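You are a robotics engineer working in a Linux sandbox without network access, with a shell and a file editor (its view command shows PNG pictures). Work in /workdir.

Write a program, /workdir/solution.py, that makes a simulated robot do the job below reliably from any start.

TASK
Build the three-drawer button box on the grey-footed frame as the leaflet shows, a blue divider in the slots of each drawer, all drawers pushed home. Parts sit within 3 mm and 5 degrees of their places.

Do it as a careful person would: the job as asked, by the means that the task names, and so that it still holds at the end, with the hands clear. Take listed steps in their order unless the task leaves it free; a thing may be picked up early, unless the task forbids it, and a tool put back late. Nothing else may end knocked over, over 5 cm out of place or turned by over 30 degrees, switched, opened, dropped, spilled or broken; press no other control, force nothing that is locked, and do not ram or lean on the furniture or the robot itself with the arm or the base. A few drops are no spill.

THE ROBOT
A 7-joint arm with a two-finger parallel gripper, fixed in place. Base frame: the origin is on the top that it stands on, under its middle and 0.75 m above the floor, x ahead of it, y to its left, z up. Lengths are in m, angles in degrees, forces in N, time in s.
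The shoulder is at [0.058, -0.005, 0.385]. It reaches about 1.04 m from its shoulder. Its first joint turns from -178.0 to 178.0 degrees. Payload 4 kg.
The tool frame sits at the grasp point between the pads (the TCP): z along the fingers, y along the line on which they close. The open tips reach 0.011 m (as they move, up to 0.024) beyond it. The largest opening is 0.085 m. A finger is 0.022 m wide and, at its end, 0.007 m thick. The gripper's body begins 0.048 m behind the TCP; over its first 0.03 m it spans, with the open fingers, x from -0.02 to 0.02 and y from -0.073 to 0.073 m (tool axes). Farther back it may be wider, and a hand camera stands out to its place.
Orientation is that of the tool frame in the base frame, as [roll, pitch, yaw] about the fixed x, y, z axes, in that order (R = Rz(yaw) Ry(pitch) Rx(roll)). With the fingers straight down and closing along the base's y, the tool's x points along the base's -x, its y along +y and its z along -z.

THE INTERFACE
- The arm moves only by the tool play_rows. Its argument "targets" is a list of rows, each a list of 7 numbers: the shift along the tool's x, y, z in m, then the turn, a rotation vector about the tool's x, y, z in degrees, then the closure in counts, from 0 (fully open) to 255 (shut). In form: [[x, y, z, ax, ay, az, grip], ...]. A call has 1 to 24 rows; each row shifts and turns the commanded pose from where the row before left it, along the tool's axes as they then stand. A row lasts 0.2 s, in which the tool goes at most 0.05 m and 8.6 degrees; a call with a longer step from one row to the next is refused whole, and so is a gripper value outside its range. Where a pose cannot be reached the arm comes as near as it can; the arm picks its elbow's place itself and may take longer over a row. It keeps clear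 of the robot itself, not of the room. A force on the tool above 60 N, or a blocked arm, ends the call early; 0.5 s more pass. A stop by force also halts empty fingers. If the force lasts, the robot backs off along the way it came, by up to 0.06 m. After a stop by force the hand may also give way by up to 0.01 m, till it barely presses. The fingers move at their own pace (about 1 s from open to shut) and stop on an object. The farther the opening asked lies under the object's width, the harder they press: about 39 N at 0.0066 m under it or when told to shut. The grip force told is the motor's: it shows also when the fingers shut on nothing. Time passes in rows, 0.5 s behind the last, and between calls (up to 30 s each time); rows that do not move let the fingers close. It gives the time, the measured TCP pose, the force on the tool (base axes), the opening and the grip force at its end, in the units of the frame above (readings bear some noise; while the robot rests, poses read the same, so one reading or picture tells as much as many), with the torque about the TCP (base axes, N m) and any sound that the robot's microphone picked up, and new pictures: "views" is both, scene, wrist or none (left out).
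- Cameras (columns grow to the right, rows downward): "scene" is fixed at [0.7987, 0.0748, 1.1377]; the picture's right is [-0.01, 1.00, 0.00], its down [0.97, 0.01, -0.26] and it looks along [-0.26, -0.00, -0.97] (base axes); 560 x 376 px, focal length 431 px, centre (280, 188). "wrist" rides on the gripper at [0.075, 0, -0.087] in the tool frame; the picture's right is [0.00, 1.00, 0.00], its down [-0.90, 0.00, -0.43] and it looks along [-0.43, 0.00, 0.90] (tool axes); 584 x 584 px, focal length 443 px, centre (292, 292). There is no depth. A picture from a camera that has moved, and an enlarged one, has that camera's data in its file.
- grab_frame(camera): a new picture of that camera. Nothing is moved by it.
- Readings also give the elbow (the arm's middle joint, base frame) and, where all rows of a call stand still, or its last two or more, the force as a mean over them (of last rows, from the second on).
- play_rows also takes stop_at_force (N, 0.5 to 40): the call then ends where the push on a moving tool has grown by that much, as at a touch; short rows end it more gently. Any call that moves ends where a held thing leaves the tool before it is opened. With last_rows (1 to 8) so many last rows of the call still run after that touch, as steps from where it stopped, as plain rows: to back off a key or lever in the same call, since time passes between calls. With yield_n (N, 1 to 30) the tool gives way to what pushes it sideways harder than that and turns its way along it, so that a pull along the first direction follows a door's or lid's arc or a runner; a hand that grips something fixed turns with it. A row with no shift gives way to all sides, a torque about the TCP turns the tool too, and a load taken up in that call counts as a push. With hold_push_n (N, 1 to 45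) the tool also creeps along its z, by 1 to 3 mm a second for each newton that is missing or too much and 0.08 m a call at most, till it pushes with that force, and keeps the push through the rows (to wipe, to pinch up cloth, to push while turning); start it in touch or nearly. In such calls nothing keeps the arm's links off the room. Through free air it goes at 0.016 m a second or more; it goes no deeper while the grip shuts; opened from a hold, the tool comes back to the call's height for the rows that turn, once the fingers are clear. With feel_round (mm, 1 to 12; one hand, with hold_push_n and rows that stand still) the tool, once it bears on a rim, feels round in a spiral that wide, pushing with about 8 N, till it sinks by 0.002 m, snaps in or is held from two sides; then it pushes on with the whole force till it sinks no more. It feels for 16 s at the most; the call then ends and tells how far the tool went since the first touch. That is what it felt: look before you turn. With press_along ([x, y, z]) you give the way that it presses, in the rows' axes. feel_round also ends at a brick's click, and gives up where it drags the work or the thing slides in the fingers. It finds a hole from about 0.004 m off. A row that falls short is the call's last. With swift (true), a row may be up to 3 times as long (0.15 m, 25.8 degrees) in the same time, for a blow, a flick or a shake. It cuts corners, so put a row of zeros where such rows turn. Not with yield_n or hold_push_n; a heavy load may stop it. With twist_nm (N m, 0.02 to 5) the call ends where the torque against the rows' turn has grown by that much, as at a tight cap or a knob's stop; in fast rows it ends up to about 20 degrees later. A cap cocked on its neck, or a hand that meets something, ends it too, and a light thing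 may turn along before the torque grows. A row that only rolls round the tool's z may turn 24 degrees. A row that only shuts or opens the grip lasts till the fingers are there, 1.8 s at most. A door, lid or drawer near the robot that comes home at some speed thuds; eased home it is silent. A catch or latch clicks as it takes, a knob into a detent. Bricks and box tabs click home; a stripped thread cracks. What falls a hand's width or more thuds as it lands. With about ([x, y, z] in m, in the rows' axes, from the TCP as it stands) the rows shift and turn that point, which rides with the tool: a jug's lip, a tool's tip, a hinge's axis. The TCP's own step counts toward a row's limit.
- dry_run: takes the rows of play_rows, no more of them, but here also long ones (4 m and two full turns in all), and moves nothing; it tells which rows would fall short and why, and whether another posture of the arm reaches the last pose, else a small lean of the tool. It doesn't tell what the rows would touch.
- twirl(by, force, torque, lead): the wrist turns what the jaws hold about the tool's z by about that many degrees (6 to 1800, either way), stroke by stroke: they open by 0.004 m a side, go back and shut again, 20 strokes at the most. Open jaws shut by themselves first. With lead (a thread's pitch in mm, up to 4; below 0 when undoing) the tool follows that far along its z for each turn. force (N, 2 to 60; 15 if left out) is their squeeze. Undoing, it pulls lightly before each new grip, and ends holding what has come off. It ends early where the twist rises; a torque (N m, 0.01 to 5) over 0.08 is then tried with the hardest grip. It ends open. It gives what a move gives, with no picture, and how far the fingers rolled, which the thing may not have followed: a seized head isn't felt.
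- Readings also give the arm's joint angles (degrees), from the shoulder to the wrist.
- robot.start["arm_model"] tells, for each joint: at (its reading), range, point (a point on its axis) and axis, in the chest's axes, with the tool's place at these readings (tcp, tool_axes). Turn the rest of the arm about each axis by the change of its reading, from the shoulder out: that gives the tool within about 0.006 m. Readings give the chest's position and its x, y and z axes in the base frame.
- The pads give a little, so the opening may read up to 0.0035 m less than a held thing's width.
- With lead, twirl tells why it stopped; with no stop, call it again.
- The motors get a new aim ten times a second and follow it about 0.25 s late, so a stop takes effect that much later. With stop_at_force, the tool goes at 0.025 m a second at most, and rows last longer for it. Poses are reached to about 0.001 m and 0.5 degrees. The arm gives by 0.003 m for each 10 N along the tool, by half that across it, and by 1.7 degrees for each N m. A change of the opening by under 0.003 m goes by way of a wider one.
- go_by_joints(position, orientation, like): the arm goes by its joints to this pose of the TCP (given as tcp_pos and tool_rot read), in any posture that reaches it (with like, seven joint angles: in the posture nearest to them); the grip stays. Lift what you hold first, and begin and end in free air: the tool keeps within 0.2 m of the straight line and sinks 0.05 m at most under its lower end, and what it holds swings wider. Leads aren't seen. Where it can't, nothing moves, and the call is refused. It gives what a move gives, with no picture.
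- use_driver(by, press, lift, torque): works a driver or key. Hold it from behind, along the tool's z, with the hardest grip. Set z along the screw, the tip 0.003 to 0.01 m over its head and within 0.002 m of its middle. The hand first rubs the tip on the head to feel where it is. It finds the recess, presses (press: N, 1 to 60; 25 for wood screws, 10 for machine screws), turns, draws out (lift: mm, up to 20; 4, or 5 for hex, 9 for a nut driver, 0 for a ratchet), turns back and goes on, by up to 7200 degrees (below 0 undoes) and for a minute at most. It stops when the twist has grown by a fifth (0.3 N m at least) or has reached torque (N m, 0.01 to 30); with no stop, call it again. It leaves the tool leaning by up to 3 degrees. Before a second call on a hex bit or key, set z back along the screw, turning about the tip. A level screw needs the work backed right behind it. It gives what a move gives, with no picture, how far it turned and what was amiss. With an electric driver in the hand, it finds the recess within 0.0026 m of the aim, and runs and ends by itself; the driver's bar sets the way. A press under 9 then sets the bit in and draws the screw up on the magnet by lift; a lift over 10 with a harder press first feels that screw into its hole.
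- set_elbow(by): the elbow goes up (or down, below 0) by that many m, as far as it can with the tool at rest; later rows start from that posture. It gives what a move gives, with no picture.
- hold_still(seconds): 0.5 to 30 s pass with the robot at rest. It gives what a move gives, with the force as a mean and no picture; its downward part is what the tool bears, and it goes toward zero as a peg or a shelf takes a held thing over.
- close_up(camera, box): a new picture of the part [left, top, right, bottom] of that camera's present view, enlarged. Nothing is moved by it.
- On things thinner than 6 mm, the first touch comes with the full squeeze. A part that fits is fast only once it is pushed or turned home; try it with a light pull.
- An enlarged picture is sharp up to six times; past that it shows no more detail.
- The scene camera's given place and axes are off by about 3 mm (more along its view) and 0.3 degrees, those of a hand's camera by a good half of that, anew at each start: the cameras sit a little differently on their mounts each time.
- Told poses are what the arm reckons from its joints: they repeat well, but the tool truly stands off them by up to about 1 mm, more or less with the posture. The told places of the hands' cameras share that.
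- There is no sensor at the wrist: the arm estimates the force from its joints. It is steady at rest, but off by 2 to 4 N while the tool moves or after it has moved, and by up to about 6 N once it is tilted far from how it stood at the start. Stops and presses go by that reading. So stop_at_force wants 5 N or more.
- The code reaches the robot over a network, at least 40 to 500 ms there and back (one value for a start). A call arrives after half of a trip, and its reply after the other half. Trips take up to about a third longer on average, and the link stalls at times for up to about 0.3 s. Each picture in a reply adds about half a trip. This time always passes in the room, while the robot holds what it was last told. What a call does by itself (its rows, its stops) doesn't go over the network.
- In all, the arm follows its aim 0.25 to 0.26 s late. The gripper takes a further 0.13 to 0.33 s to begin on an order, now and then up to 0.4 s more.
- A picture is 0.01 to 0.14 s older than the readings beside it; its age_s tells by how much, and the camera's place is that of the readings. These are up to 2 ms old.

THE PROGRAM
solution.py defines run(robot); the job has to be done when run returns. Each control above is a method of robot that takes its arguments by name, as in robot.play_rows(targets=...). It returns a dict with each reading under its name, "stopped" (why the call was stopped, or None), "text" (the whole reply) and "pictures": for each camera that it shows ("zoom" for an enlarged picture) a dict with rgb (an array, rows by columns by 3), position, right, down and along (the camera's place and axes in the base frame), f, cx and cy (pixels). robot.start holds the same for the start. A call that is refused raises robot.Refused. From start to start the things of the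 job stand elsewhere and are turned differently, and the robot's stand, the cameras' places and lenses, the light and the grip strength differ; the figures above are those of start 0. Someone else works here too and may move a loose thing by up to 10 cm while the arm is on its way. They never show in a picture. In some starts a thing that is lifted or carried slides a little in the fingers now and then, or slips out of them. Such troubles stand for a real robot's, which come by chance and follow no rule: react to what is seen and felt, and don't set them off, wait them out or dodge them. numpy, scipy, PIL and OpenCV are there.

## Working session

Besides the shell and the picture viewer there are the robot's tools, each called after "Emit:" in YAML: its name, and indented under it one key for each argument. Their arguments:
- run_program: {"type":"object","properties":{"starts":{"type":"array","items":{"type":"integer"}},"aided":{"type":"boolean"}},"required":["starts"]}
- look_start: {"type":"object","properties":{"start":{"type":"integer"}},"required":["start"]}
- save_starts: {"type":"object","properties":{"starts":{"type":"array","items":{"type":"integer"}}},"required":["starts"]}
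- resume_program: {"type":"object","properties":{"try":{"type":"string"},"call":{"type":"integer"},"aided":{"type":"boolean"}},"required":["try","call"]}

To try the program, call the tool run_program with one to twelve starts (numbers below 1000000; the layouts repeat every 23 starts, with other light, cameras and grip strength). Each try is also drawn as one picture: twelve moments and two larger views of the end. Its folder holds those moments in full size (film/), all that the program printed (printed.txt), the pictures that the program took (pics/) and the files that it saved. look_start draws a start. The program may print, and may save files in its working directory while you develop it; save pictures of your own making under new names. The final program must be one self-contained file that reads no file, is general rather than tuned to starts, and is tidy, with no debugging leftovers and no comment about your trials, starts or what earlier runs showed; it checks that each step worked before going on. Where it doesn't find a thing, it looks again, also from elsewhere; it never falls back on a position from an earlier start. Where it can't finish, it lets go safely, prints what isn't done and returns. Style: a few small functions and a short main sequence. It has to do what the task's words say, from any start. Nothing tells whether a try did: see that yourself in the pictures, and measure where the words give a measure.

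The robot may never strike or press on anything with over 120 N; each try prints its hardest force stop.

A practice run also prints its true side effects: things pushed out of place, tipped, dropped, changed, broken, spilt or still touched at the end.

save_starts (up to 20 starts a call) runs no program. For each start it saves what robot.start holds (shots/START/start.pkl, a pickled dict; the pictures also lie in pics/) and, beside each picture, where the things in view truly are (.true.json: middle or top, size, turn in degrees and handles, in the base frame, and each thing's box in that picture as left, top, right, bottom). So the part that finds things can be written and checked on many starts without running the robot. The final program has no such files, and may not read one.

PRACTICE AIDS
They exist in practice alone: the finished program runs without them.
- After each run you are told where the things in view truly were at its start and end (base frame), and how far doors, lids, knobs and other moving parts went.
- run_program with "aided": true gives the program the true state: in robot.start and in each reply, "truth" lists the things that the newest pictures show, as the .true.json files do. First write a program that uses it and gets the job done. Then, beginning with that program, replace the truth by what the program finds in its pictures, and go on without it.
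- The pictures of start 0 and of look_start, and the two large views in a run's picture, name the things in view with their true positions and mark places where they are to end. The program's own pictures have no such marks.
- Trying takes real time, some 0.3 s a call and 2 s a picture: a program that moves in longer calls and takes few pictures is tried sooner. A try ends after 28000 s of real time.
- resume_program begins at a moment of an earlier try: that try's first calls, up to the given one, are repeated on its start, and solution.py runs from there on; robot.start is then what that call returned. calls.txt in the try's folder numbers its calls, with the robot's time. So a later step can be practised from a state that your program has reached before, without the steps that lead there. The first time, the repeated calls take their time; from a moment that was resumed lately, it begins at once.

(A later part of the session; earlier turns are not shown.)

```bash
cd /workdir && wc -l src/*.py dev/*.py && cat src/a_geo.py
```

```text
  184 src/a_geo.py
  181 src/b_vision.py
  177 src/c_survey.py
  154 src/d_arm.py
  187 src/e_plan.py
  340 src/f_job.py
   51 dev/base.py
   18 dev/col.py
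   87 dev/debug.py
   29 dev/e1.py
   35 dev/e2.py
   38 dev/e3.py
  154 dev/geo.py
    4 dev/load.py
   13 dev/mont.py
   14 dev/overview.py
   44 dev/replay.py
   19 dev/stand.py
   29 dev/stand2.py
    4 dev/sub.py
   38 dev/tp1.py
   11 dev/tv1.py
   31 dev/tv2.py
   12 dev/tv3.py
   16 dev/tv4.py
   15 dev/tv5.py
   10 dev/x1.py
 1895 total
"""Builds the three-drawer button box. Lengths are in mm, angles in degrees, poses are 4x4 matrices."""
import collections
import copy
import functools
import itertools

import cv2
import numpy as np
from numpy.linalg import inv, norm
from scipy.optimize import least_squares
from scipy.spatial.transform import Rotation


class Trouble(Exception):
    """A step did not go as planned."""


class Slid(Trouble):
    """The part has moved too far in the fingers to be put in its place."""


# ---------------------------------------------------------------- geometry

def pose(position=(0, 0, 0), turn=(0, 0, 0)):
    """The pose with that position and rotation vector."""
    matrix = np.eye(4)
    matrix[:3, :3] = Rotation.from_rotvec(np.array(turn, float), degrees=True).as_matrix()
    matrix[:3, 3] = position
    return matrix


def spin(yaw):
    return pose(turn=(0, 0, yaw))


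def moved(matrix, shift):
    result = matrix.copy()
    result[:3, 3] += shift
    return result


def raised(matrix, height):
    return moved(matrix, (0, 0, height))


def apply(matrix, points):
    return np.asarray(points) @ matrix[:3, :3].T + matrix[:3, 3]


def offset(start, end):
    """Shift and rotation vector from one pose to another, in the axes of the first."""
    step = inv(start) @ end
    return np.r_[step[:3, 3], Rotation.from_matrix(step[:3, :3]).as_rotvec(degrees=True)]


def heading(vector):
    return np.degrees(np.arctan2(vector[1], vector[0]))


def wrap(angle):
    return (angle + 180) % 360 - 180


def block(x, y, z, mirror=''):
    """Boxes as [low corner, high corner]: the given one and its mirror images along the named axes."""
    signs = itertools.product(*[(1, -1) if axis in mirror else (1,) for axis in 'xyz'])
    return [np.sort(np.array([x, y, z], float).T * sign, axis=0) for sign in signs]


def carcass(height):
    return (block((56, 70), (46, 60), (0, height), 'xy') + block((56, 60), (-46, 46), (0, height), 'x')
            + block((-56, 56), (57, 60), (0, height)) + block((-56, 56), (-60, 57), (0, 4)))


# Each shape has its origin in the middle of its underside and its front toward -y.
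SHAPES = {
    'frame': carcass(50),
    'base': carcass(50) + block((-74, 74), (-60, 64), (-8, 0)),
    'tray': carcass(26) + block((-56, 56), (-60, -57), (4, 26)),
    'drawer': (block((52, 55), (-58, 58), (0, 43), 'x') + block((-52, 52), (55, 58), (0, 43), 'y')
               + block((-52, 52), (-55, 55), (0, 3)) + block((1.9, 4.7), (49, 55), (3, 31), 'xy')
               + block((-22, 22), (-73, -58), (28.5, 31.5)) + block((-22, 22), (-76, -73), (17, 31.5))),
    'divider': block((-1.5, 1.5), (-54.3, 54.3), (3, 38)) + block((-1.5, 1.5), (-51.3, 51.3), (0, 3)),
    'rack': block((-55, 55), (-40, 40), (0, 18)),
    'pads': block((-11, 11), (42.6, 49.7), (-26, 11), 'y'),       # of the open gripper, in the tool frame
    'leaflet': block((-210, 210), (0, 1), (0, 305)),
    'stand': block((-95, 125), (-130, 227), (0, 105)) + block((-105, -5), (122, 222), (0, 1200)),
}
PEGS = block((60, 66), (50, 56), (50, 58), 'xy')

# The leaflet's steps, and each part's place in the frame or drawer that takes it.
STEPS = ['drawer', 'divider', 'frame', 'drawer', 'divider', 'frame', 'drawer', 'divider', 'tray']
SEATS = {'drawer': (0, -1, 4), 'divider': (0, 0, 3), 'frame': (0, 0, 50), 'tray': (0, 0, 50)}

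# Each part's place in the box, and as SHAPES[n] the box as a whole after n steps.
PLACES = [np.zeros(3)] + [np.add(SEATS[kind], (0, 0, n // 3 * 50)) + np.multiply(SEATS['drawer'], kind == 'divider')
                          for n, kind in enumerate(STEPS)]
SHAPES.update({n: [box + place for kind, place in zip(['base', *STEPS[:n]], PLACES) for box in SHAPES[kind]]
               for n in range(len(PLACES))})


@functools.cache
def edge_points(kind):
    """Points on the edges of a shape, and the direction of the edge at each."""
    boxes, spacing = np.array(SHAPES[kind]), {'pads': 1.5, 'divider': 2, 'leaflet': 8}.get(kind, 4)
    points, axes = [], []
    for corners, axis in itertools.product(boxes, range(3)):
        length = corners[1, axis] - corners[0, axis]
        count = int(length // spacing) or int(length > 2.5)
        for u, v, k in itertools.product((0, 1), (0, 1), range(count)):
            points.append(corners[0] + np.roll([(k + 0.5) / count, u, v], axis) * (corners[1] - corners[0]))
            axes.append(axis)
    points, axes, unit = np.array(points), np.array(axes), np.eye(3)
    filled = 0
    for u, v in itertools.product((0.1, -0.1), repeat=2):
        probe = (points + u * unit[(axes + 1) % 3] + v * unit[(axes + 2) % 3])[:, None]
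        filled = filled + ((probe > boxes[:, 0]) & (probe < boxes[:, 1])).all(2).any(1)
    return points[filled % 2 == 1], unit[axes[filled % 2 == 1]]


class Thing:
    """A union of boxes at a pose; it may bring edge points of its own."""

    def __init__(self, kind, where, boxes=None, edges=None):
        self.kind, self.pose, self.edges = kind, where, edges
        self.boxes = np.array(SHAPES[kind] + PEGS * (kind in ('frame', 'base')) if boxes is None else boxes)

    def at(self, where):
        return Thing(self.kind, where, self.boxes, self.edges)

    def grown(self, margin):
        return Thing(self.kind, self.pose, self.boxes + np.array([[-1], [1]]) * margin)

    @property
    def corners(self):
        return apply(self.pose, list(itertools.product(*zip(self.boxes.min((0, 1)), self.boxes.max((0, 1))))))

    @property
    def middle(self):
        return self.corners.mean(0)

    @property
    def upright(self):
        return self.pose[2, 2] > 0.999

    def turned(self, turn):
        """The thing turned about its middle, by a rotation vector in its own axes."""
        other = self.at(self.pose @ pose(turn=turn))
        return other.at(moved(other.pose, self.middle - other.middle))

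    def resting(self, spot):
        """The thing with its middle over the spot and its lowest corner at the spot's height."""
        return self.at(moved(self.pose, np.subtract(spot, (*self.middle[:2], self.corners[:, 2].min()))))

    def error(self, where):
        """How far its worst corner is from where it would be at that pose."""
        return norm(self.corners - self.at(where).corners, axis=1).max()

    def hides(self, points, eye):
        """Which of the points it hides from the eye."""
        local = inv(self.pose)
        start = apply(local, points)[:, None]
        ray = apply(local, eye) - start + 1e-9
        low, high = (self.boxes[:, 0] + 0.1 - start) / ray, (self.boxes[:, 1] - 0.1 - start) / ray
        enter, leave = np.minimum(low, high).max(2), np.maximum(low, high).min(2)
        return ((enter < leave) & (leave > 0) & (leave < 1)).any(1)

    def gap(self, others):
        """Least clearance to the other things, by separating axes; below 0 where they overlap."""
        least, mine = np.inf, self.pose[:3, :3].T
        for other in others:
            theirs = other.pose[:3, :3].T
            axes = np.vstack([mine, theirs, np.cross(mine[:, None], theirs).reshape(9, 3)])
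            size = norm(axes, axis=1, keepdims=True)
            axes = (axes / (size + 1e-9))[size[:, 0] > 0.02]
            (a, span_a), (b, span_b) = self.shadows(axes), other.shadows(axes)
            least = min(least, (abs(a[:, None] - b) - span_a[:, None] - span_b).max(2).min())
        return least

    def shadows(self, axes):
        """Middle and half length of each box along each of the axes."""
        low, high = self.boxes[:, 0], self.boxes[:, 1]
        return apply(self.pose, (low + high) / 2) @ axes.T, (high - low) / 2 @ abs(axes @ self.pose[:3, :3]).T
```

```bash
cd /workdir && cat src/b_vision.py
```

```text
# ---------------------------------------------------------------- fitting shapes to pictures

RESTING = np.array([50, 50, 2, 0.3, 0.3, 50])       # how far a fit may stray from its guess, per axis
FALLEN = np.array([50, 50, 50, 20, 20, 20])         # the same for a thing that may lie at a slant,
KNOWN = np.array([2, 2, 0.3, 0.1, 0.1, 0.5])        # for one that has just been measured,
SLIDING = np.array([1, 1e-3, 1, 1e-3, 0.5, 1e-3])   # for a part that slides between the pads,
FIRM = np.array([1e-3, 5, 1e-3, 1, 1e-3, 0.5])      # and for one that doesn't, in the tool's axes
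GOOD = 0.65                                         # share of a thing's edge points that a sound fit matches


def sample(image, pixels):
    return cv2.remap(image, pixels.astype(np.float32), None, cv2.INTER_LINEAR)


class Camera:
    """A camera at a pose, with the things known to be in its way."""

    def __init__(self, picture, where, blockers=()):
        self.eye, self.to_camera, self.blockers = where[:3, 3], inv(where), list(blockers)
        self.focal, self.centre = picture['f'], np.array([picture['cx'], picture['cy']]) - 0.5
        self.size = np.array(picture['rgb'].shape[1::-1])

    def project(self, points):
        local = apply(self.to_camera, points)
        return local[..., :2] / np.maximum(local[..., 2:], 1) * self.focal + self.centre

    def scale(self, point):
        """Pixels per mm at that point."""
        return self.focal / norm(point - self.eye)

    def outline(self, thing):
        """Which pixels lie within the thing's outline."""
        vertices = apply(thing.pose, [vertex for box in thing.boxes for vertex in itertools.product(*box.T)])
        hull = cv2.convexHull(np.int32(16 * self.project(vertices)))
        return cv2.fillConvexPoly(np.zeros(self.size[::-1], np.uint8), hull, 1, shift=4) > 0

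    def visible(self, thing, others=(), stride=1):
        """The thing's edge points that are in plain view, and their directions."""
        points, directions = (part[::stride] for part in thing.edges or edge_points(thing.kind))
        points, directions = apply(thing.pose, points), directions @ thing.pose[:3, :3].T
        pixels = self.project(points)
        seen = ((pixels > 4) & (pixels < self.size - 5)).all(1)
        for blocker in others if thing.edges else (thing, *self.blockers, *others):
            seen[seen] = ~blocker.hides(points[seen], self.eye)
        return points[seen], directions[seen]

    def sight(self, thing, pivot, others=(), stride=1):
        """The visible edge points as pixels, normals, and pixel motion per mm and degree about the pivot."""
        points, directions = self.visible(thing, others, stride)
        pixels = self.project(points)
        along = self.project(points + 0.1 * directions) - pixels
        normals = along[:, ::-1] * [-1, 1] / (norm(along, axis=1, keepdims=True) + 1e-9)
        axes = pivot[:3, :3].T
        moves = [*axes, *(np.radians(np.cross(axis, points - pivot[:3, 3])) for axis in axes)]
        return pixels, normals, np.stack([(self.project(points + 0.01 * m) - pixels) / 0.01 for m in moves], 2)


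class View(Camera):
    """A camera with its picture, held as brightness and yellowness."""

    def __init__(self, picture, where, blockers=()):
        super().__init__(picture, where, blockers)
        red, green, blue = cv2.split(cv2.GaussianBlur(np.log(picture['rgb'].astype(np.float32) + 12), (0, 0), 0.7))
        self.image, self.fields = np.dstack([(red + green + blue) / 3, (red + green) / 2 - blue]), {}

    def levels(self):
        """The yellowness of grey things, and that above which a pixel is wood."""
        yellow = self.image[..., 1]
        level = cv2.threshold(np.uint8(np.clip(128 + 128 * yellow, 0, 255)), 0, 1, cv2.THRESH_OTSU)[0] / 128 - 1
        return np.median(yellow[yellow <= level + 0.01]), level

    @property
    def blue(self):
        return self.image[..., 1] < self.levels[0] - 0.2

    def edge_field(self, blur):
        """Edge direction at each pixel as a doubled-angle vector, spread over about so many pixels."""
        level = max(0, round(2 * np.log2(blur / 0.7)))
        if level not in self.fields:
            dx, dy = (cv2.Sobel(self.image, -1, *order) / 8 for order in ((1, 0), (0, 1)))
            field = np.dstack([(dx * dx - dy * dy).sum(2), (2 * dx * dy).sum(2)])
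            field /= norm(field, axis=2, keepdims=True) + 0.025 ** 2
            field = cv2.GaussianBlur(field, (0, 0), 0.7 * 2 ** (level / 2))
            self.fields[level] = field / (norm(field, axis=2, keepdims=True) + 0.7 * 2 ** (-level / 3))
        return self.fields[level]

    def nearest_edges(self, pixels, normals, reach):
        """Distance along each normal to the nearest clear edge in the picture, and its contrast."""
        steps = np.arange(-reach - 1.5, reach + 1.51, 0.5)
        line = pixels[:, None] + steps[:, None] * normals[:, None]
        profile = sum(sample(self.image, line + k * normals[:, None, ::-1] * [-1, 1]) for k in (-1.5, 0, 1.5)) / 3
        slope = norm(profile[:, 2:] - profile[:, :-2], axis=2)
        before, here, after, steps = slope[:, :-2], slope[:, 1:-1], slope[:, 2:], steps[2:-2]
        merit = ((here > before) & (here >= after)) * np.minimum(here, 0.06) * np.exp(-1.4 * (steps / reach) ** 2)
        best = np.arange(len(pixels)), merit.argmax(1)
        fine = 0.25 * (before - after)[best] / np.minimum((before - 2 * here + after)[best], -1e-9)
        return steps[best[1]] + np.clip(fine, -0.5, 0.5), here[best] * (merit[best] > 0)


def shifted(thing, pivot, motion):
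    return thing.at(pivot @ pose(motion[:3], motion[3:]) @ inv(pivot) @ thing.pose)


def strides(thing, step):
    """Shifts and turns that move the thing's edges by about that step."""
    return step * np.repeat([1, 120 / np.ptp(thing.boxes, (0, 1)).max()], 3)


def scan(view, thing, pivot, reach, step, others=()):
    """Tries a grid of motions about the pivot; gives the best score and its match."""
    pixels, normals, motion = view.sight(thing, pivot, others, 3 if step > 3 else 1)
    if len(pixels) < 8:
        return 0, thing
    counts = np.round(reach / strides(thing, step) + 0.3).astype(int)
    grid = np.array(list(itertools.product(*[np.arange(-n, n + 1) for n in counts]))) * strides(thing, step)
    tried = pixels + (grid @ motion.reshape(-1, 6).T).reshape(len(grid), -1, 2)
    wanted = np.c_[normals[:, 0] ** 2 - normals[:, 1] ** 2, 2 * normals[:, 0] * normals[:, 1]]
    field = view.edge_field(0.6 * step * view.scale(thing.middle))
    scores = sample(field, tried).reshape(len(grid), -1) @ wanted.ravel() / (len(pixels) + 8)
    return scores.max(), shifted(thing, pivot, grid[scores.argmax()])


def polish(view, thing, pivot, slack, others=()):
    """Fits all six axes to the nearest edges; the result tells its share and surplus of matched edge points,
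    among those that the free axes can move."""
    total, tolerance = np.zeros(6), max(1, 0.4 * view.scale(thing.middle))
    for reach in np.array([4, 3, 3, 2.5, 2.5, 2, 2, 2]) * tolerance:
        fitted = shifted(thing, pivot, total)
        pixels, normals, motion = view.sight(fitted, pivot, others)
        rate = np.einsum('ni,nij->nj', normals, motion)
        telling = norm(rate * slack, axis=1) > 0.1 * slack.max() * view.scale(thing.middle)
        if telling.sum() < 20:
            fitted.share, fitted.surplus, fitted.count = 0, -np.inf, 0
            return fitted
        miss, contrast = view.nearest_edges(pixels, normals, reach)
        weight = np.clip(contrast / 0.04 - 0.25, 0, 1) / (1 + (3 * miss / reach) ** 2) ** 2
        total += np.linalg.solve(rate.T * weight @ rate + np.diag(slack ** -2),
                                 rate.T @ (weight * miss) - total / slack ** 2)
    contrast = (contrast * (abs(miss) < tolerance))[telling]
    fitted.share, fitted.surplus = np.mean(contrast > 0.015), np.sum(np.clip(contrast / 0.05, 0, 1) - 0.45)
    fitted.count = len(contrast)
    return fitted


def locate(view, thing, reach, others=(), slack=RESTING, pivot=None):
    """Coarse-to-fine fit of a thing that is within that reach (three shifts, three turns) of its pose."""
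    reach, step = np.array(reach, float), max(reach) / 4
    pivot = pose(thing.middle) if pivot is None else pivot
    finest = max(0.5, 1.2 / view.scale(thing.middle))
    while step > 1.2 * finest:
        thing = scan(view, thing, pivot, reach, step, others)[1]
        reach, step = np.minimum(reach, strides(thing, 1.5 * step)), step / 2.5
    return polish(view, scan(view, thing, pivot, reach, finest, others)[1], pivot, slack, others)


def locate_fallen(view, thing, others=()):
    """Fits a thing that may lie at a slant: by turns its place in the picture, and its depth and slant."""
    step, pivot = 5, pose(thing.middle)
    pivot[:3, :3] = Rotation.align_vectors([view.eye - thing.middle], [(0, 0, 1)])[0].as_matrix()
    while step > max(0.5, 1 / view.scale(thing.middle)):
        for counts in 2 * [(2, 2, 0, 0, 0, 2), (0, 0, 4, 3, 3, 0)]:
            thing = scan(view, thing, pivot, strides(thing, step) * counts, step, others)[1]
        step /= 1.7
    return polish(view, thing, pivot, FALLEN, others)


def guesses(view, spot, rests, others, reach, count):
    """The best rough matches near a spot on the table among things at rest, each tried at every yaw."""
    turned = [thing.at(pose((*spot[:2], 0), (0, 0, yaw)) @ thing.pose) for thing in rests for yaw in range(0, 360, 15)]
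    found = [scan(view, t, pose(t.middle), (reach, reach, 0, 0, 0, 6), min(reach / 7, 6), others) for t in turned]
    return [thing for _, thing in sorted(found, key=lambda pair: -pair[0])[:count]]


def identify(view, spot, rests, others=(), reach=30):
    """The best fit near a spot among things that stand upright."""
    fine = min(2 * reach / 7, 12)
    fits = [locate(view, guess, strides(guess, fine) * [1, 1, 0, 0, 0, 1], others)
            for thing in rests for guess in guesses(view, spot, [thing], others, reach, 4)]
    return max(fits, key=lambda t: t.surplus)
```

```bash
cd /workdir && cat src/c_survey.py
```

```text
# ---------------------------------------------------------------- finding things on the table

CELL = 8
GRID = np.stack(np.meshgrid(np.arange(-500, 1200, CELL), np.arange(-900, 1100, CELL), [0.0]), -1)[:, :, 0]
LEANING = pose((0, -76, 0), (-30, 0, 0))                    # the leaflet, about its middle
BOX_SLANTS = [apply(spin(yaw), (slant, 0, 0)) for slant in (11, 24) for yaw in range(0, 360, 45)]
DIVIDER_SLANTS = [(0, 30, 0), (0, 50, 0), (0, 70, 0), (0, 90, 0), (14, 90, 14), (-14, 90, -14)]


def materials(view):
    """Per pixel: how much it looks like wood, like something grey, like something blue, and like an edge."""
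    yellow, (grey, level) = view.image[..., 1], view.levels
    maps = np.dstack([yellow >= level, yellow < level, np.clip(grey - yellow - 0.1, 0, 0.3), norm(view.edge_field(1), axis=2)])
    return cv2.GaussianBlur(maps.astype(np.float32), (0, 0), 0.4 * CELL * view.scale(view.eye * [1, 1, 0]))


def table_maps(view, height):
    """The materials as they lie on a level plane at that height."""
    return cv2.split(sample(materials(view), view.project(GRID + [0, 0, height])))


def around(cells, inner, outer):
    """Mean of a map over a ring about each cell."""
    steps = np.arange(-(outer // CELL), outer // CELL + 1) * CELL
    radius = np.hypot(steps, steps[:, None])
    kernel = ((radius >= inner) & (radius <= outer)).astype(np.float32)
    return abs(cv2.filter2D(cells, -1, kernel / kernel.sum(), borderType=cv2.BORDER_CONSTANT))


def peaks(score, least, count):
    top = (score >= cv2.dilate(score, np.ones((13, 13)))) & (score > least)
    return list(GRID[top][np.argsort(-score[top])[:count]])


def box_spots(view, height=25):
    wood, grey, _, edges = table_maps(view, height)
    return peaks(around(grey, 0, 56) ** 3 * around(wood, 80, 112) * around(edges, 40, 72) ** 0.5, 0.04, 12)


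def divider_spots(view):
    wood, _, blue, _ = table_maps(view, 25)
    return peaks(around(blue, 0, 56) * around(wood, 0, 96), 0.0005, 4)


def find_leaflet(view):
    """The leaning sheet: print within its outline and wood along its foot and sides."""
    _, grey, _, edges = table_maps(view, 130)
    spots = peaks(around(grey * edges, 0, 136) * around(grey, 0, 136) ** 2, 0, 3)
    cells = np.vstack([GRID[::2, ::2][norm(GRID[::2, ::2] - spot, axis=2) < 200] for spot in spots])[:, None]
    wood, grey, _, edges = cv2.split(materials(view))
    printed = cv2.GaussianBlur(grey * edges, (0, 0), 20 * view.scale(spots[0]))
    inside = [(x, 0, z) for x in np.linspace(-195, 195, 9) for z in np.linspace(15, 290, 7)]
    outside = [(x, 0, -15) for x in range(-200, 201, 40)] + [(x, 0, z) for x in (-225, 225) for z in range(15, 200, 40)]
    best = []
    for yaw in range(0, 360, 5):
        rest = spin(yaw) @ LEANING
        ray = view.eye - cells[:, 0]
        facing = np.clip(-ray @ rest[:3, 1] / norm(ray, axis=1), 0, 1)
        score = facing * (sample(printed - 0.1 * grey - wood, view.project(cells + apply(rest, inside))).sum(1)
                          + sample(0.5 * wood - printed, view.project(cells + apply(rest, outside))).sum(1))
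        best.append((score.max(), pose(cells[score.argmax(), 0]) @ rest))
    return locate(view, Thing('leaflet', max(best, key=lambda pair: pair[0])[1]), (24, 24, 0, 0, 0, 6))


def has_foot(view, frame):
    """Whether there is grey foot, not wood, beside the walls of a frame."""
    rim = apply(frame.pose, [(x, y, 0.2) for x in (-67, 67) for y in range(-36, 37, 8)])
    yellow = sample(view.image, view.project(rim)[None])[0, ~frame.hides(rim, view.eye), 1]
    return 2 * np.sum(yellow < np.mean(view.levels)) > len(yellow)


def blue_only(view, known):
    """The view with all edges blurred away but those of blue things that aren't known yet."""
    blue = functools.reduce(lambda rest, thing: rest & ~view.outline(thing.grown(2)), known, view.blue)
    keep = cv2.GaussianBlur(cv2.dilate(np.float32(blue), np.ones((13, 13))), (0, 0), 3)
    smooth, result = cv2.GaussianBlur(view.image, (0, 0), 12), copy.copy(view)
    result.image, result.fields = smooth + keep[..., None] * (view.image - smooth), {}
    return result


def blueness(view, thing):
    inside = view.outline(thing)
    return np.sum(view.blue & inside) / (inside.sum() + 1)


def settled(view, thing):
    """A fallen part's fit, made level if it nearly is; a divider's cut corners tell which way round it lies."""
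    up = thing.pose[2, :3]
    turn = np.degrees(np.cross(np.round(up), up))
    result = thing.turned(turn) if abs(up).max() > 0.999 else thing
    if thing.kind == 'divider':
        flipped = thing.turned((180, 0, 0))
        if (up[2] < 0) if abs(up[2]) > 0.9 else blueness(view, flipped) > blueness(view, thing):
            result = result.turned((180, 0, 0))
    result.share, result.surplus = thing.share, thing.surplus
    return result


def identify_fallen(view, spot, kind, others, reach):
    """The best fit near a spot for a part that lies flat or at a slant."""
    part = Thing(kind, pose())
    slants, height = (DIVIDER_SLANTS, 9) if kind == 'divider' else (BOX_SLANTS, 0)
    rests = [part.turned(slant).resting((0, 0, height)) for slant in slants]
    fits = [locate_fallen(view, guess, others) for guess in guesses(view, spot, rests, others, reach, 8)]
    return settled(view, max(fits, key=lambda t: t.surplus))


# ---------------------------------------------------------------- measuring the part in the hand

def strip_marks(view, tool):
    """A held divider shows edge-on as a blue strip. Gives the rows of its ends and of its crease, NaN where unseen."""
    columns = np.arange(-24, 25) + int(view.centre[0])
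    weight = np.clip(view.levels[0] - view.image[:, columns, 1] - 0.13, 0, 0.1)
    rows, line = np.arange(len(weight)), weight @ columns / (weight.sum(1) + 1e-9)
    slope = np.gradient(sample(view.image, np.c_[line, rows][None])[0], axis=0)
    slope = norm(slope - cv2.blur(slope, (1, 15)), axis=1)
    front, back = view.project(apply(tool, [(11, 0, 20), (-11, 0, -12)]))[:, 1].astype(int)
    bare = rows[weight.sum(1) < 0.1]
    top, bottom = bare[bare < front].max(initial=-1), bare[bare > back].min(initial=len(rows))
    inner = rows[top + 9:front - 30]
    crease = inner[slope[inner].argmax()] if slope[inner].max(initial=0) > 0.02 else np.nan
    return np.array([top + 0.5 if 0 <= top < front - 1 else np.nan,
                     bottom - 0.5 if back + 1 < bottom < len(rows) else np.nan, crease])


def slid_divider(view, held, tool, others):
    """The least slide in the fingers that accounts for the divider's marks, unless two of them are where they were."""
    corners, marks = np.array(list(itertools.product((0,), (54.3, -54.3), (38, 3)))), strip_marks(view, tool)
    if any(thing.hides(apply(held.pose, corners[1::2]), view.eye).any() for thing in others):
        corners[1::2], marks[2] = corners[::2], np.nan

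    def slid(slide):
        return shifted(held, tool, (slide[0], 0, slide[1], 0, slide[2], 0))

    def misses(slide):
        rows = view.project(apply(slid(slide).pose, corners))[:, 1]
        return [rows.min(), rows.max(), rows[::2].min()] - marks

    if np.sum(abs(misses(np.zeros(3))) < 1.6) >= 2:
        return held
    return slid(least_squares(lambda slide: np.r_[np.nan_to_num(misses(slide)), slide / (4, 8, 8)], np.zeros(3)).x)


def slid_box(view, held, tool, others):
    """The small slide in the fingers that accounts for a box part's traced edges, if enough of them show."""
    fit = polish(view, held, tool, SLIDING, others)
    if fit.count < 35:
        return held
    if fit.share < 0.65:
        fit = max((locate(view, shifted(held, tool, (0, 0, sunk, 0, turn, 0)), (2, 0, 2, 0, 1, 0), others, SLIDING, tool)
                   for sunk in (0, 3, 6) for turn in (-2, 0, 2)), key=lambda t: t.surplus - t.error(held.pose) / 3)
        if fit.share < 0.78 or fit.error(held.pose) > 7:
            raise Slid(f'the {held.kind} has moved in the fingers')
    return fit


def traced(view, thing):
    """The thing with only the edges that the view shows clearly, each moved to just where it shows."""
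    points, directions = view.visible(thing)
    pixels, normals, _ = view.sight(thing, pose())
    miss, contrast = view.nearest_edges(pixels, normals, 2.5)
    points, clear = apply(view.to_camera, points), (contrast > 0.025) & (abs(miss) < 2)
    points[:, :2] += miss[:, None] * normals * points[:, 2:] / view.focal
    edges = apply(inv(view.to_camera @ thing.pose), points[clear]), directions[clear] @ thing.pose[:3, :3]
    return Thing(thing.kind, thing.pose, thing.boxes, edges)


def in_hand(view, held, tool, others):
    """Where the held part is. A slide counts if it is too large for noise and suits the part's edges as well."""
    divider = held.kind == 'divider'
    firm = locate(view, held, (0, 3 * divider, 0, 0, 0, 0), others, FIRM, tool)
    slid = (slid_divider if divider else slid_box)(view, firm, tool, others)
    if slid.error(firm.pose) < (1.3 if divider else 0.6):
        return firm
    slid = polish(view, slid, tool, FIRM, others)
    return slid if slid.share > firm.share - 0.06 else firm
```

```bash
cd /workdir && cat src/d_arm.py
```

```text
# ---------------------------------------------------------------- the arm

SHOULDER = np.array([58, -5, 385.0])
UPPER_ARM, FOREARM, WRIST = 420.8, 314.4, 309.5
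MOUNT = pose((75, 0, -87), (0, -25.49, 0)) @ spin(90)       # the wrist camera in the tool frame
PLAY = 15                                                   # how much wider than a part the fingers open
STILL = np.zeros(6)


def pointing(position, direction, lean=0):
    """Fingers down, the camera side facing that direction, and the fingertips leaning toward it."""
    return pose(position, (0, 0, direction)) @ pose(turn=(180, 0, 0)) @ pose(turn=(0, lean, 0))


def hand(tool, width=18, inner=None):
    """The gripper, its camera and the wrist at that tool pose and opening."""
    half = width / 2
    inner = half if inner is None else inner
    return Thing('hand', tool, block((-11, 11), (inner, half + 15), (-16, min(24, 27.6 - width / 5)), 'y')
                 + block((-20, 20), (inner, half + 34), (-38, -16), 'y')
                 + block((-20, 20), (inner, max(64, half + 34)), (-56, -38), 'y') + block((-20, 20), (-64, 64), (-95, -56))
                 + block((-56, 40), (-45, 45), (-360, -90)) + block((40, 102), (-45, 45), (-170, -90))
                 + block((40, 102), (-22, 22), (-90, -78)))


def wrist_of(tool):
    """From the shoulder to the middle of the wrist."""
    return apply(tool, (0, 0, -WRIST)) - SHOULDER


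def facing_of(tool):
    return heading(tool[:3, 1]) + 90


def posture(tool):
    """Roughly the joint angles that reach a tool pose with the elbow up."""
    wrist = wrist_of(tool)
    span, bearing = np.clip(norm(wrist), 200, 730), heading(wrist)
    elbow = np.arccos((span ** 2 - UPPER_ARM ** 2 - FOREARM ** 2) / (2 * UPPER_ARM * FOREARM))
    shoulder = np.arccos(wrist[2] / norm(wrist)) - np.arcsin(FOREARM * np.sin(elbow) / span)
    fingers = (spin(-bearing) @ tool)[:3, 2]
    bend = wrap(np.degrees(np.arctan2(fingers[0], fingers[2]) - shoulder - elbow))
    return np.array([bearing, np.degrees(shoulder), 0, np.degrees(elbow), 0, bend, wrap(facing_of(tool) - bearing)])


def strain(tool):
    """How near a tool pose is to the arm's limits; infinite where it is beyond them."""
    span, joints, lean = norm(wrist_of(tool)), posture(tool), np.degrees(np.arccos(min(1, -tool[2, 2])))
    room = np.array([(span - 262) / 60, (724 - span) / 50, (105 - abs(joints[5])) / 20,
                     (158 - lean / 2 - abs(joints[6])) / 35])
    return np.inf if room.min() < 0 else 2 * (np.clip(1 - room, 0, 1) ** 2).sum()


def within_reach(tool):
    """The tool pose, moved toward or away from the shoulder as far as the arm needs."""
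    wrist = wrist_of(tool)
    radius = np.sqrt(max(np.clip(norm(wrist), 262, 724) ** 2 - wrist[2] ** 2, 0))
    return moved(tool, (*(wrist[:2] * (radius / norm(wrist[:2]) - 1)), 0))


def route(start, end):
    """Tool poses along a straight line, turning the way round that the last joint allows."""
    first, last = posture(start), posture(end)
    turn = last[6] - first[6] + wrap(last[0] - first[0])
    tilt = offset(spin(turn) @ start, end)[3:]
    shift = end[:3, 3] - start[:3, 3]
    count = int(max(norm(shift) / 36, np.hypot(turn, norm(tilt)) / 7.5)) + 1
    return [pose(start[:3, 3] + s * shift, (0, 0, s * turn)) @ moved(start, -start[:3, 3]) @ pose(turn=s * tilt)
            for s in np.arange(count + 1) / count]


class Arm:
    """The robot's controls, with its newest readings."""

    def __init__(self, robot):
        self.robot, self.closure, self.lens = robot, 0, robot.start['pictures']['wrist']
        self.note(robot.start)
        pads = locate(View(self.lens, MOUNT), Thing('pads', pose()), (7, 7, 9, 0, 0, 0), slack=np.repeat([5, 1e-3], 3))
        self.mount = inv(pads.pose) @ MOUNT     # where the camera truly sits, by how it sees the open fingers

    def note(self, reply):
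        self.tool = pose(1000 * np.array(reply['tcp_pos']))
        self.tool[:3, :3] = Rotation.from_euler('xyz', reply['tool_rot'], degrees=True).as_matrix()
        self.width, self.joints = 1000 * reply['gripper_width'], np.array(reply['joint angles'])
        return reply

    def play(self, rows, **options):
        """Runs rows of shift and turn; gives the last reply, whose 'stopped' tells of an early end."""
        for first in range(0, len(rows), 24):
            targets = [[*map(float, row / [1000, 1000, 1000, 1, 1, 1]), self.closure] for row in rows[first:first + 24]]
            reply = self.note(self.robot.play_rows(targets=targets, **options))
            if reply['stopped']:
                break
        return reply

    def rows(self, poses, step):
        """Rows through the poses; a pose given twice makes a pause."""
        rows = []
        for start, end in zip([self.tool, *poses], poses):
            way = offset(start, end)
            count = int(max(norm(way[:3]) / step, norm(way[3:]) / min(8, step))) + 1
            stops = [start @ pose(way[:3] * k / count, way[3:] * k / count) for k in range(count + 1)]
            rows += [offset(a, b) for a, b in zip(stops, stops[1:])]
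        return rows

    def follow(self, *poses, step=45):
        stopped = self.play(self.rows(poses, step) + [STILL])['stopped']
        if stopped or norm(offset(self.tool, poses[-1])[:3]) > 25:
            raise Trouble(stopped or 'the arm did not get there')

    def settle(self, goal):
        """Takes out what is left of the way to a near goal."""
        for _ in range(3):
            if abs(offset(self.tool, goal) / [2, 2, 3, 1, 1, 1]).max() > 0.12:
                self.follow(goal, goal)

    def ease(self, *poses, step=2.5, force=8):
        """Moves gently through the poses and stops at a touch; gives how far short it ended."""
        self.play(self.rows(poses, step) + [STILL], stop_at_force=force)
        return norm(offset(self.tool, poses[-1])[:3])

    def grip(self, width):
        closure = int(np.clip(255 - 3 * width, 0, 255))
        if closure != self.closure:
            self.closure = closure
            self.play([STILL])

    def release(self):
        if self.closure == 255:
            self.grip(max(self.width, 3) + PLAY)

    def swing(self, goal):
        """Goes by the joints, high in free air, and ends with the elbow up and the wrist unwound."""
        try:
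            self.note(self.robot.go_by_joints(
                position=(goal[:3, 3] / 1000).tolist(), like=posture(goal).tolist(),
                orientation=Rotation.from_matrix(goal[:3, :3]).as_euler('xyz', degrees=True).tolist()))
        except self.robot.Refused:
            self.follow(*map(within_reach, route(self.tool, goal)))

    def view(self, camera, box=None):
        """A new picture, or an enlarged part of one."""
        if box is None:
            picture = self.play([STILL], views=camera)['pictures'][camera]
        else:
            picture = self.robot.close_up(camera=camera, box=box)['pictures']['zoom']
        where = self.tool @ self.mount
        if camera == 'scene':
            where = pose(1000 * np.asarray(picture['position']))
            axes = np.array([picture['right'], picture['down'], picture['along']])
            where[:3, :3] = Rotation.from_matrix(axes.T).as_matrix()
        return View(picture, where, [hand(self.tool, self.width)])
```

```bash
cd /workdir && cat src/e_plan.py
```

```text
# ---------------------------------------------------------------- planning

Wall = collections.namedtuple('Wall', 'middle along shifts depths side width', defaults=(0, 3))
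Grasp = collections.namedtuple('Grasp', 'cost opened closed roll width')    # the tool in the part's frame
Target = collections.namedtuple('Target', 'host seat pull', defaults=(0,))  # a drawer goes in `pull` short of its seat
Plan = collections.namedtuple('Plan', 'cost part grasp target', defaults=(np.inf, None, None, None))

# Walls to pinch: the middle of the edge, its direction, shifts along it, depths of the fingertips, the side to come from.
FRAME_WALLS = [Wall((x, y, 50), 90 * (y == 0), (0, 22 if y else 15), (34, 22)) for x, y in ((58, 0), (-58, 0), (0, 58.5))]
WALLS = {
    'frame': FRAME_WALLS,
    'base': FRAME_WALLS,
    'tray': [Wall((x, y, 26), 90 * (y == 0), (0, 20), (18,)) for x, y in ((58, 0), (-58, 0), (0, 58.5), (0, -58.5))],
    'drawer': [Wall((0, -56.5, 43), 0, (37, 34), (23, 17)), Wall((0, 56.5, 43), 0, (24,), (23,)),
               Wall((53.5, 0, 43), 90, (0, 25), (23,)), Wall((-53.5, 0, 43), 90, (0, 25), (23,))],
    'divider': [Wall((0, 0, 38), 90, (0, 20, 32), (21, 14, 9)), Wall((0, 0, 0), 90, (0, 32), (14,), 180),
                *(Wall((side / 60, 0, 19), 90, (0, 15, 32), (5.2, 3.7), side, 38) for side in (90, -90))],
}
# How a divider can be set down, from the best: on its long edge, on an end, flat, or flat from a little height.
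DIVIDER_RESTS = [((0, 0, 0), 0), ((90, 0, 0), 0), ((-90, 0, 0), 0),
                 ((0, 90, 0), 0), ((0, -90, 0), 0), ((0, 90, 0), 18), ((0, -90, 0), 18)]


@functools.cache
def grasps(kind):
    """Ways to pinch a part. For more reach the hand may lean along the wall, or across it, which tips
    the part up as the fingers close; a divider that is taken by its two long edges stays as it lies."""
    found, part = [], Thing(kind, pose())
    for wall in WALLS[kind]:
        for shift, depth, turn, lean in itertools.product(sorted({*wall.shifts, *np.negative(wall.shifts)}), wall.depths,
                                                          (0, 180), (0, 15, -15, 30, -30, 45, -45)):
            pinch = (pose(wall.middle, (0, 0, wall.along)) @ pose(turn=(wall.side, 0, 0))
                     @ pose((shift, 0, -depth / 2), (0, 0, turn)))
            tool = pointing((0, 0, -depth / 2), 0, lean)
            tool = moved(tool, (-14 * tool[0, 2], 0, 11 * abs(tool[2, 0]) - 24 * tool[2, 2]))
            if hand(pinch @ tool, wall.width + PLAY, wall.width / 2 + 1).grown((2, 0, 2)).gap([part]) < 0.2:
                continue
            cost = abs(lean) / 15 + abs(abs(shift) - wall.shifts[0]) / 20 + (wall.depths[0] - depth) / 4
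            cost += 1.5 * (shift * np.cos(np.radians(turn)) > 20)       # the camera would look past its end
            for roll in (0, 10, -10, 20, -20, 28, -28):
                sunk = abs(np.sin(np.radians(roll))) * (wall.width - 3) / 2
                opened = pinch @ pose(turn=(roll, 0, 0)) @ raised(tool, -sunk)
                closed = opened if sunk else pinch @ tool
                tips_up = (opened @ inv(closed))[2, 3] > 0 or kind == 'divider'
                if not roll or tips_up and hand(opened, wall.width + PLAY).gap([part]) > 1.5:
                    found.append(Grasp(cost + abs(roll) * 0.6, opened, closed, abs(roll), wall.width))
    return sorted(found, key=lambda grasp: grasp.cost)


def effort(tool, width, things):
    """How awkward it is to come down to a tool pose among those things; infinite where it can't be done."""
    cost = strain(tool) + strain(raised(tool, 60)) if tool[2, 2] < -0.6 else np.inf
    if cost == np.inf:
        return cost
    gap = min(hand(raised(tool, height), width + PLAY, 1.5).gap(things) for height in (0, 60, 130))
    return cost + 10 / gap if gap > 2 else np.inf


def goal_of(target):
    return target.seat if target.host is None else target.host.pose @ target.seat


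def entry_of(target):
    return goal_of(target) @ pose((0, -target.pull, 0))


def placing_effort(job, part, tool, width, target):
    """Effort of putting a part on a target, with the tool at that pose in the part's frame."""
    ends = [entry_of(target), goal_of(target)] if target.pull else [goal_of(target)]
    cost = max(effort(end @ tool, width, job.things(part)) for end in ends) + (30 - target.pull) / 10 * (target.pull > 0)
    others = job.things(part, *job.stack * (target.host is not None))
    return cost if cost < np.inf and part.at(entry_of(target)).gap(others) > 3 else np.inf


def targets_for(job, kind):
    """The ways in which a part of that kind can go onto the box."""
    host = job.stack[-1] if kind == 'divider' else job.top_frame
    turns = (0, 180) if kind in ('divider', 'tray') else (0,)
    pulls = (30, 15, 4) if kind == 'drawer' else (0,)
    return [Target(host, pose(SEATS[kind], (0, 0, turn)), pull) for turn in turns for pull in pulls]


def picks(job, part):
    """The grasps by which a part can be taken as it lies, each with its cost."""
    things = job.things(part)
    for grasp in grasps(part.kind):
        cost = grasp.cost + effort(part.pose @ grasp.opened, grasp.width, things)
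        if cost < np.inf:
            yield Plan(cost, part, grasp)


def best_transfer(job, starts, targets):
    """The cheapest plan that goes on from one of the picks, given by rising grasp cost, to one of the targets."""
    best = Plan()
    for cost, part, grasp, _ in starts:
        if grasp.cost > best.cost:
            break
        for target in targets if cost < best.cost else ():
            plan = Plan(cost + placing_effort(job, part, grasp.closed, grasp.width, target), part, grasp, target)
            best = cheapest([best, plan])
    return best


def cheapest(plans):
    return min([Plan(), *plans], key=lambda plan: plan.cost)


def direct_plan(job, kind, more_targets=()):
    targets = [*targets_for(job, kind), *more_targets]
    return cheapest(best_transfer(job, picks(job, part), targets) for part in job.loose if part.kind == kind)


def free_spots(job, part):
    """A few spots of bare table, apart from each other, with room for the part; the handiest first."""
    cells = GRID[::2, ::2][around(job.wood, 0, 88)[::2, ::2] > 0.95]
    awkward = abs(norm((cells - SHOULDER)[:, :2], axis=1) - 480) + norm(cells - job.stack[0].middle, axis=1) / 3
    things, spots = job.things(part, job.fixed['table']), []
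    room = 40 if part.kind == 'divider' else 12
    for spot in cells[np.argsort(awkward)]:
        if len(spots) < 5 and all(norm(spot - other) > 70 for other in spots):
            if all(part.at(spin(yaw)).resting(spot).gap(things) > room for yaw in (0, 45, 90, 135)):
                spots.append(spot)
    return spots


def rests_at(part, spots):
    """Targets that set a part down at those spots: one list for each way in which it can rest, from the best."""
    return [[Target(None, part.at(spin(yaw) @ pose(turn=turn)).resting(spot + (0, 0, height)).pose)
             for spot in spots for yaw in range(0, 360, 45)]
            for turn, height in DIVIDER_RESTS[:None if part.kind == 'divider' else 1]]


def detour_plan(job, kind):
    """A plan that sets down the part itself, a neighbour or the bare base elsewhere, so that the step can be done.
    For a fallen divider it is enough that it can go on from there to a better way of resting."""
    def cost_with(part, where, more_targets=()):
        here, part.pose = part.pose, where
        cost, part.pose = direct_plan(job, kind, more_targets).cost, here
        return cost

    movable = sorted((t for t in job.loose if t.kind != 'divider'), key=lambda t: norm(t.middle - job.stack[0].middle))
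    in_the_way = [t for t in movable if cost_with(t, raised(t.pose, 2000)) < np.inf]
    for part in in_the_way + [t for t in job.loose if t.kind == kind] + job.stack * (job.done == 0):
        starts = list(picks(job, part))
        for rank, targets in enumerate(rests_at(part, free_spots(job, part)) * bool(starts)):
            plans = []
            for target in targets:
                plan = best_transfer(job, starts, [target])
                if plan.part is not None and sum(p.cost < np.inf for p in plans) < 6:
                    spot = part.at(target.seat).middle * (1, 1, 0)
                    better = itertools.chain(*rests_at(part, [spot])[:rank if rank < 2 else 1 if rank < 3 else 3])
                    plans.append(plan._replace(cost=plan.cost + cost_with(part, target.seat, better)))
            if cheapest(plans).part is not None:
                return cheapest(plans)
    return Plan()


def clear_height(job, path, doubt=0):
    """The path, lifted where the hand or its load would otherwise pass close to something.
    What can be moved counts as larger by the doubt."""
    things = [t if t in job.fixed.values() else t.grown(doubt) for t in job.things(job.held)]
    margin = 12 if job.held is None else 20
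    for floor in range(int(min(p[2, 3] for p in path)), 520, 12):
        lifted = [within_reach(raised(p, max(0, floor - p[2, 3]))) for p in path]
        if all(job.gap_at(p, things) > margin for p in lifted):
            return lifted
    raise Trouble('no free way')


def viewpoint(job, thing, tool):
    """A pose a little above the tool pose, and turned like it, that gives a good view of the thing."""
    def cost(where):
        camera = Camera(job.arm.lens, where @ MOUNT, job.carried_at(where))
        _, normals, motion = camera.sight(thing, pose(thing.middle), job.things(thing, job.held), 2)
        rate = np.einsum('ni,nij->nj', normals, motion)
        spread = np.sqrt(np.trace(inv(rate.T @ rate + np.diag(RESTING ** -2))))
        cut_off = np.mean(abs(camera.project(thing.grown(8).corners) - camera.centre).max(1) > camera.centre.min())
        return 3 * spread + 60 / (len(rate) + 1) + 3 * cut_off + norm(where[:3, 3] - tool[:3, 3]) / 150

    level = spin(facing_of(tool))
    spots = [within_reach(moved(tool, apply(level, shift))) for shift in
             itertools.product((-90, -45, 0, 45), (-100, -50, 0, 50, 100), (35, 65, 100, 150))]
    things = job.things(job.held)
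    free = [s for s in spots if min(job.gap_at(s, things), job.gap_at(s, [thing.grown((60, 60, 0))])) > 15]
    return min(free, key=cost, default=within_reach(raised(tool, 200)))
```

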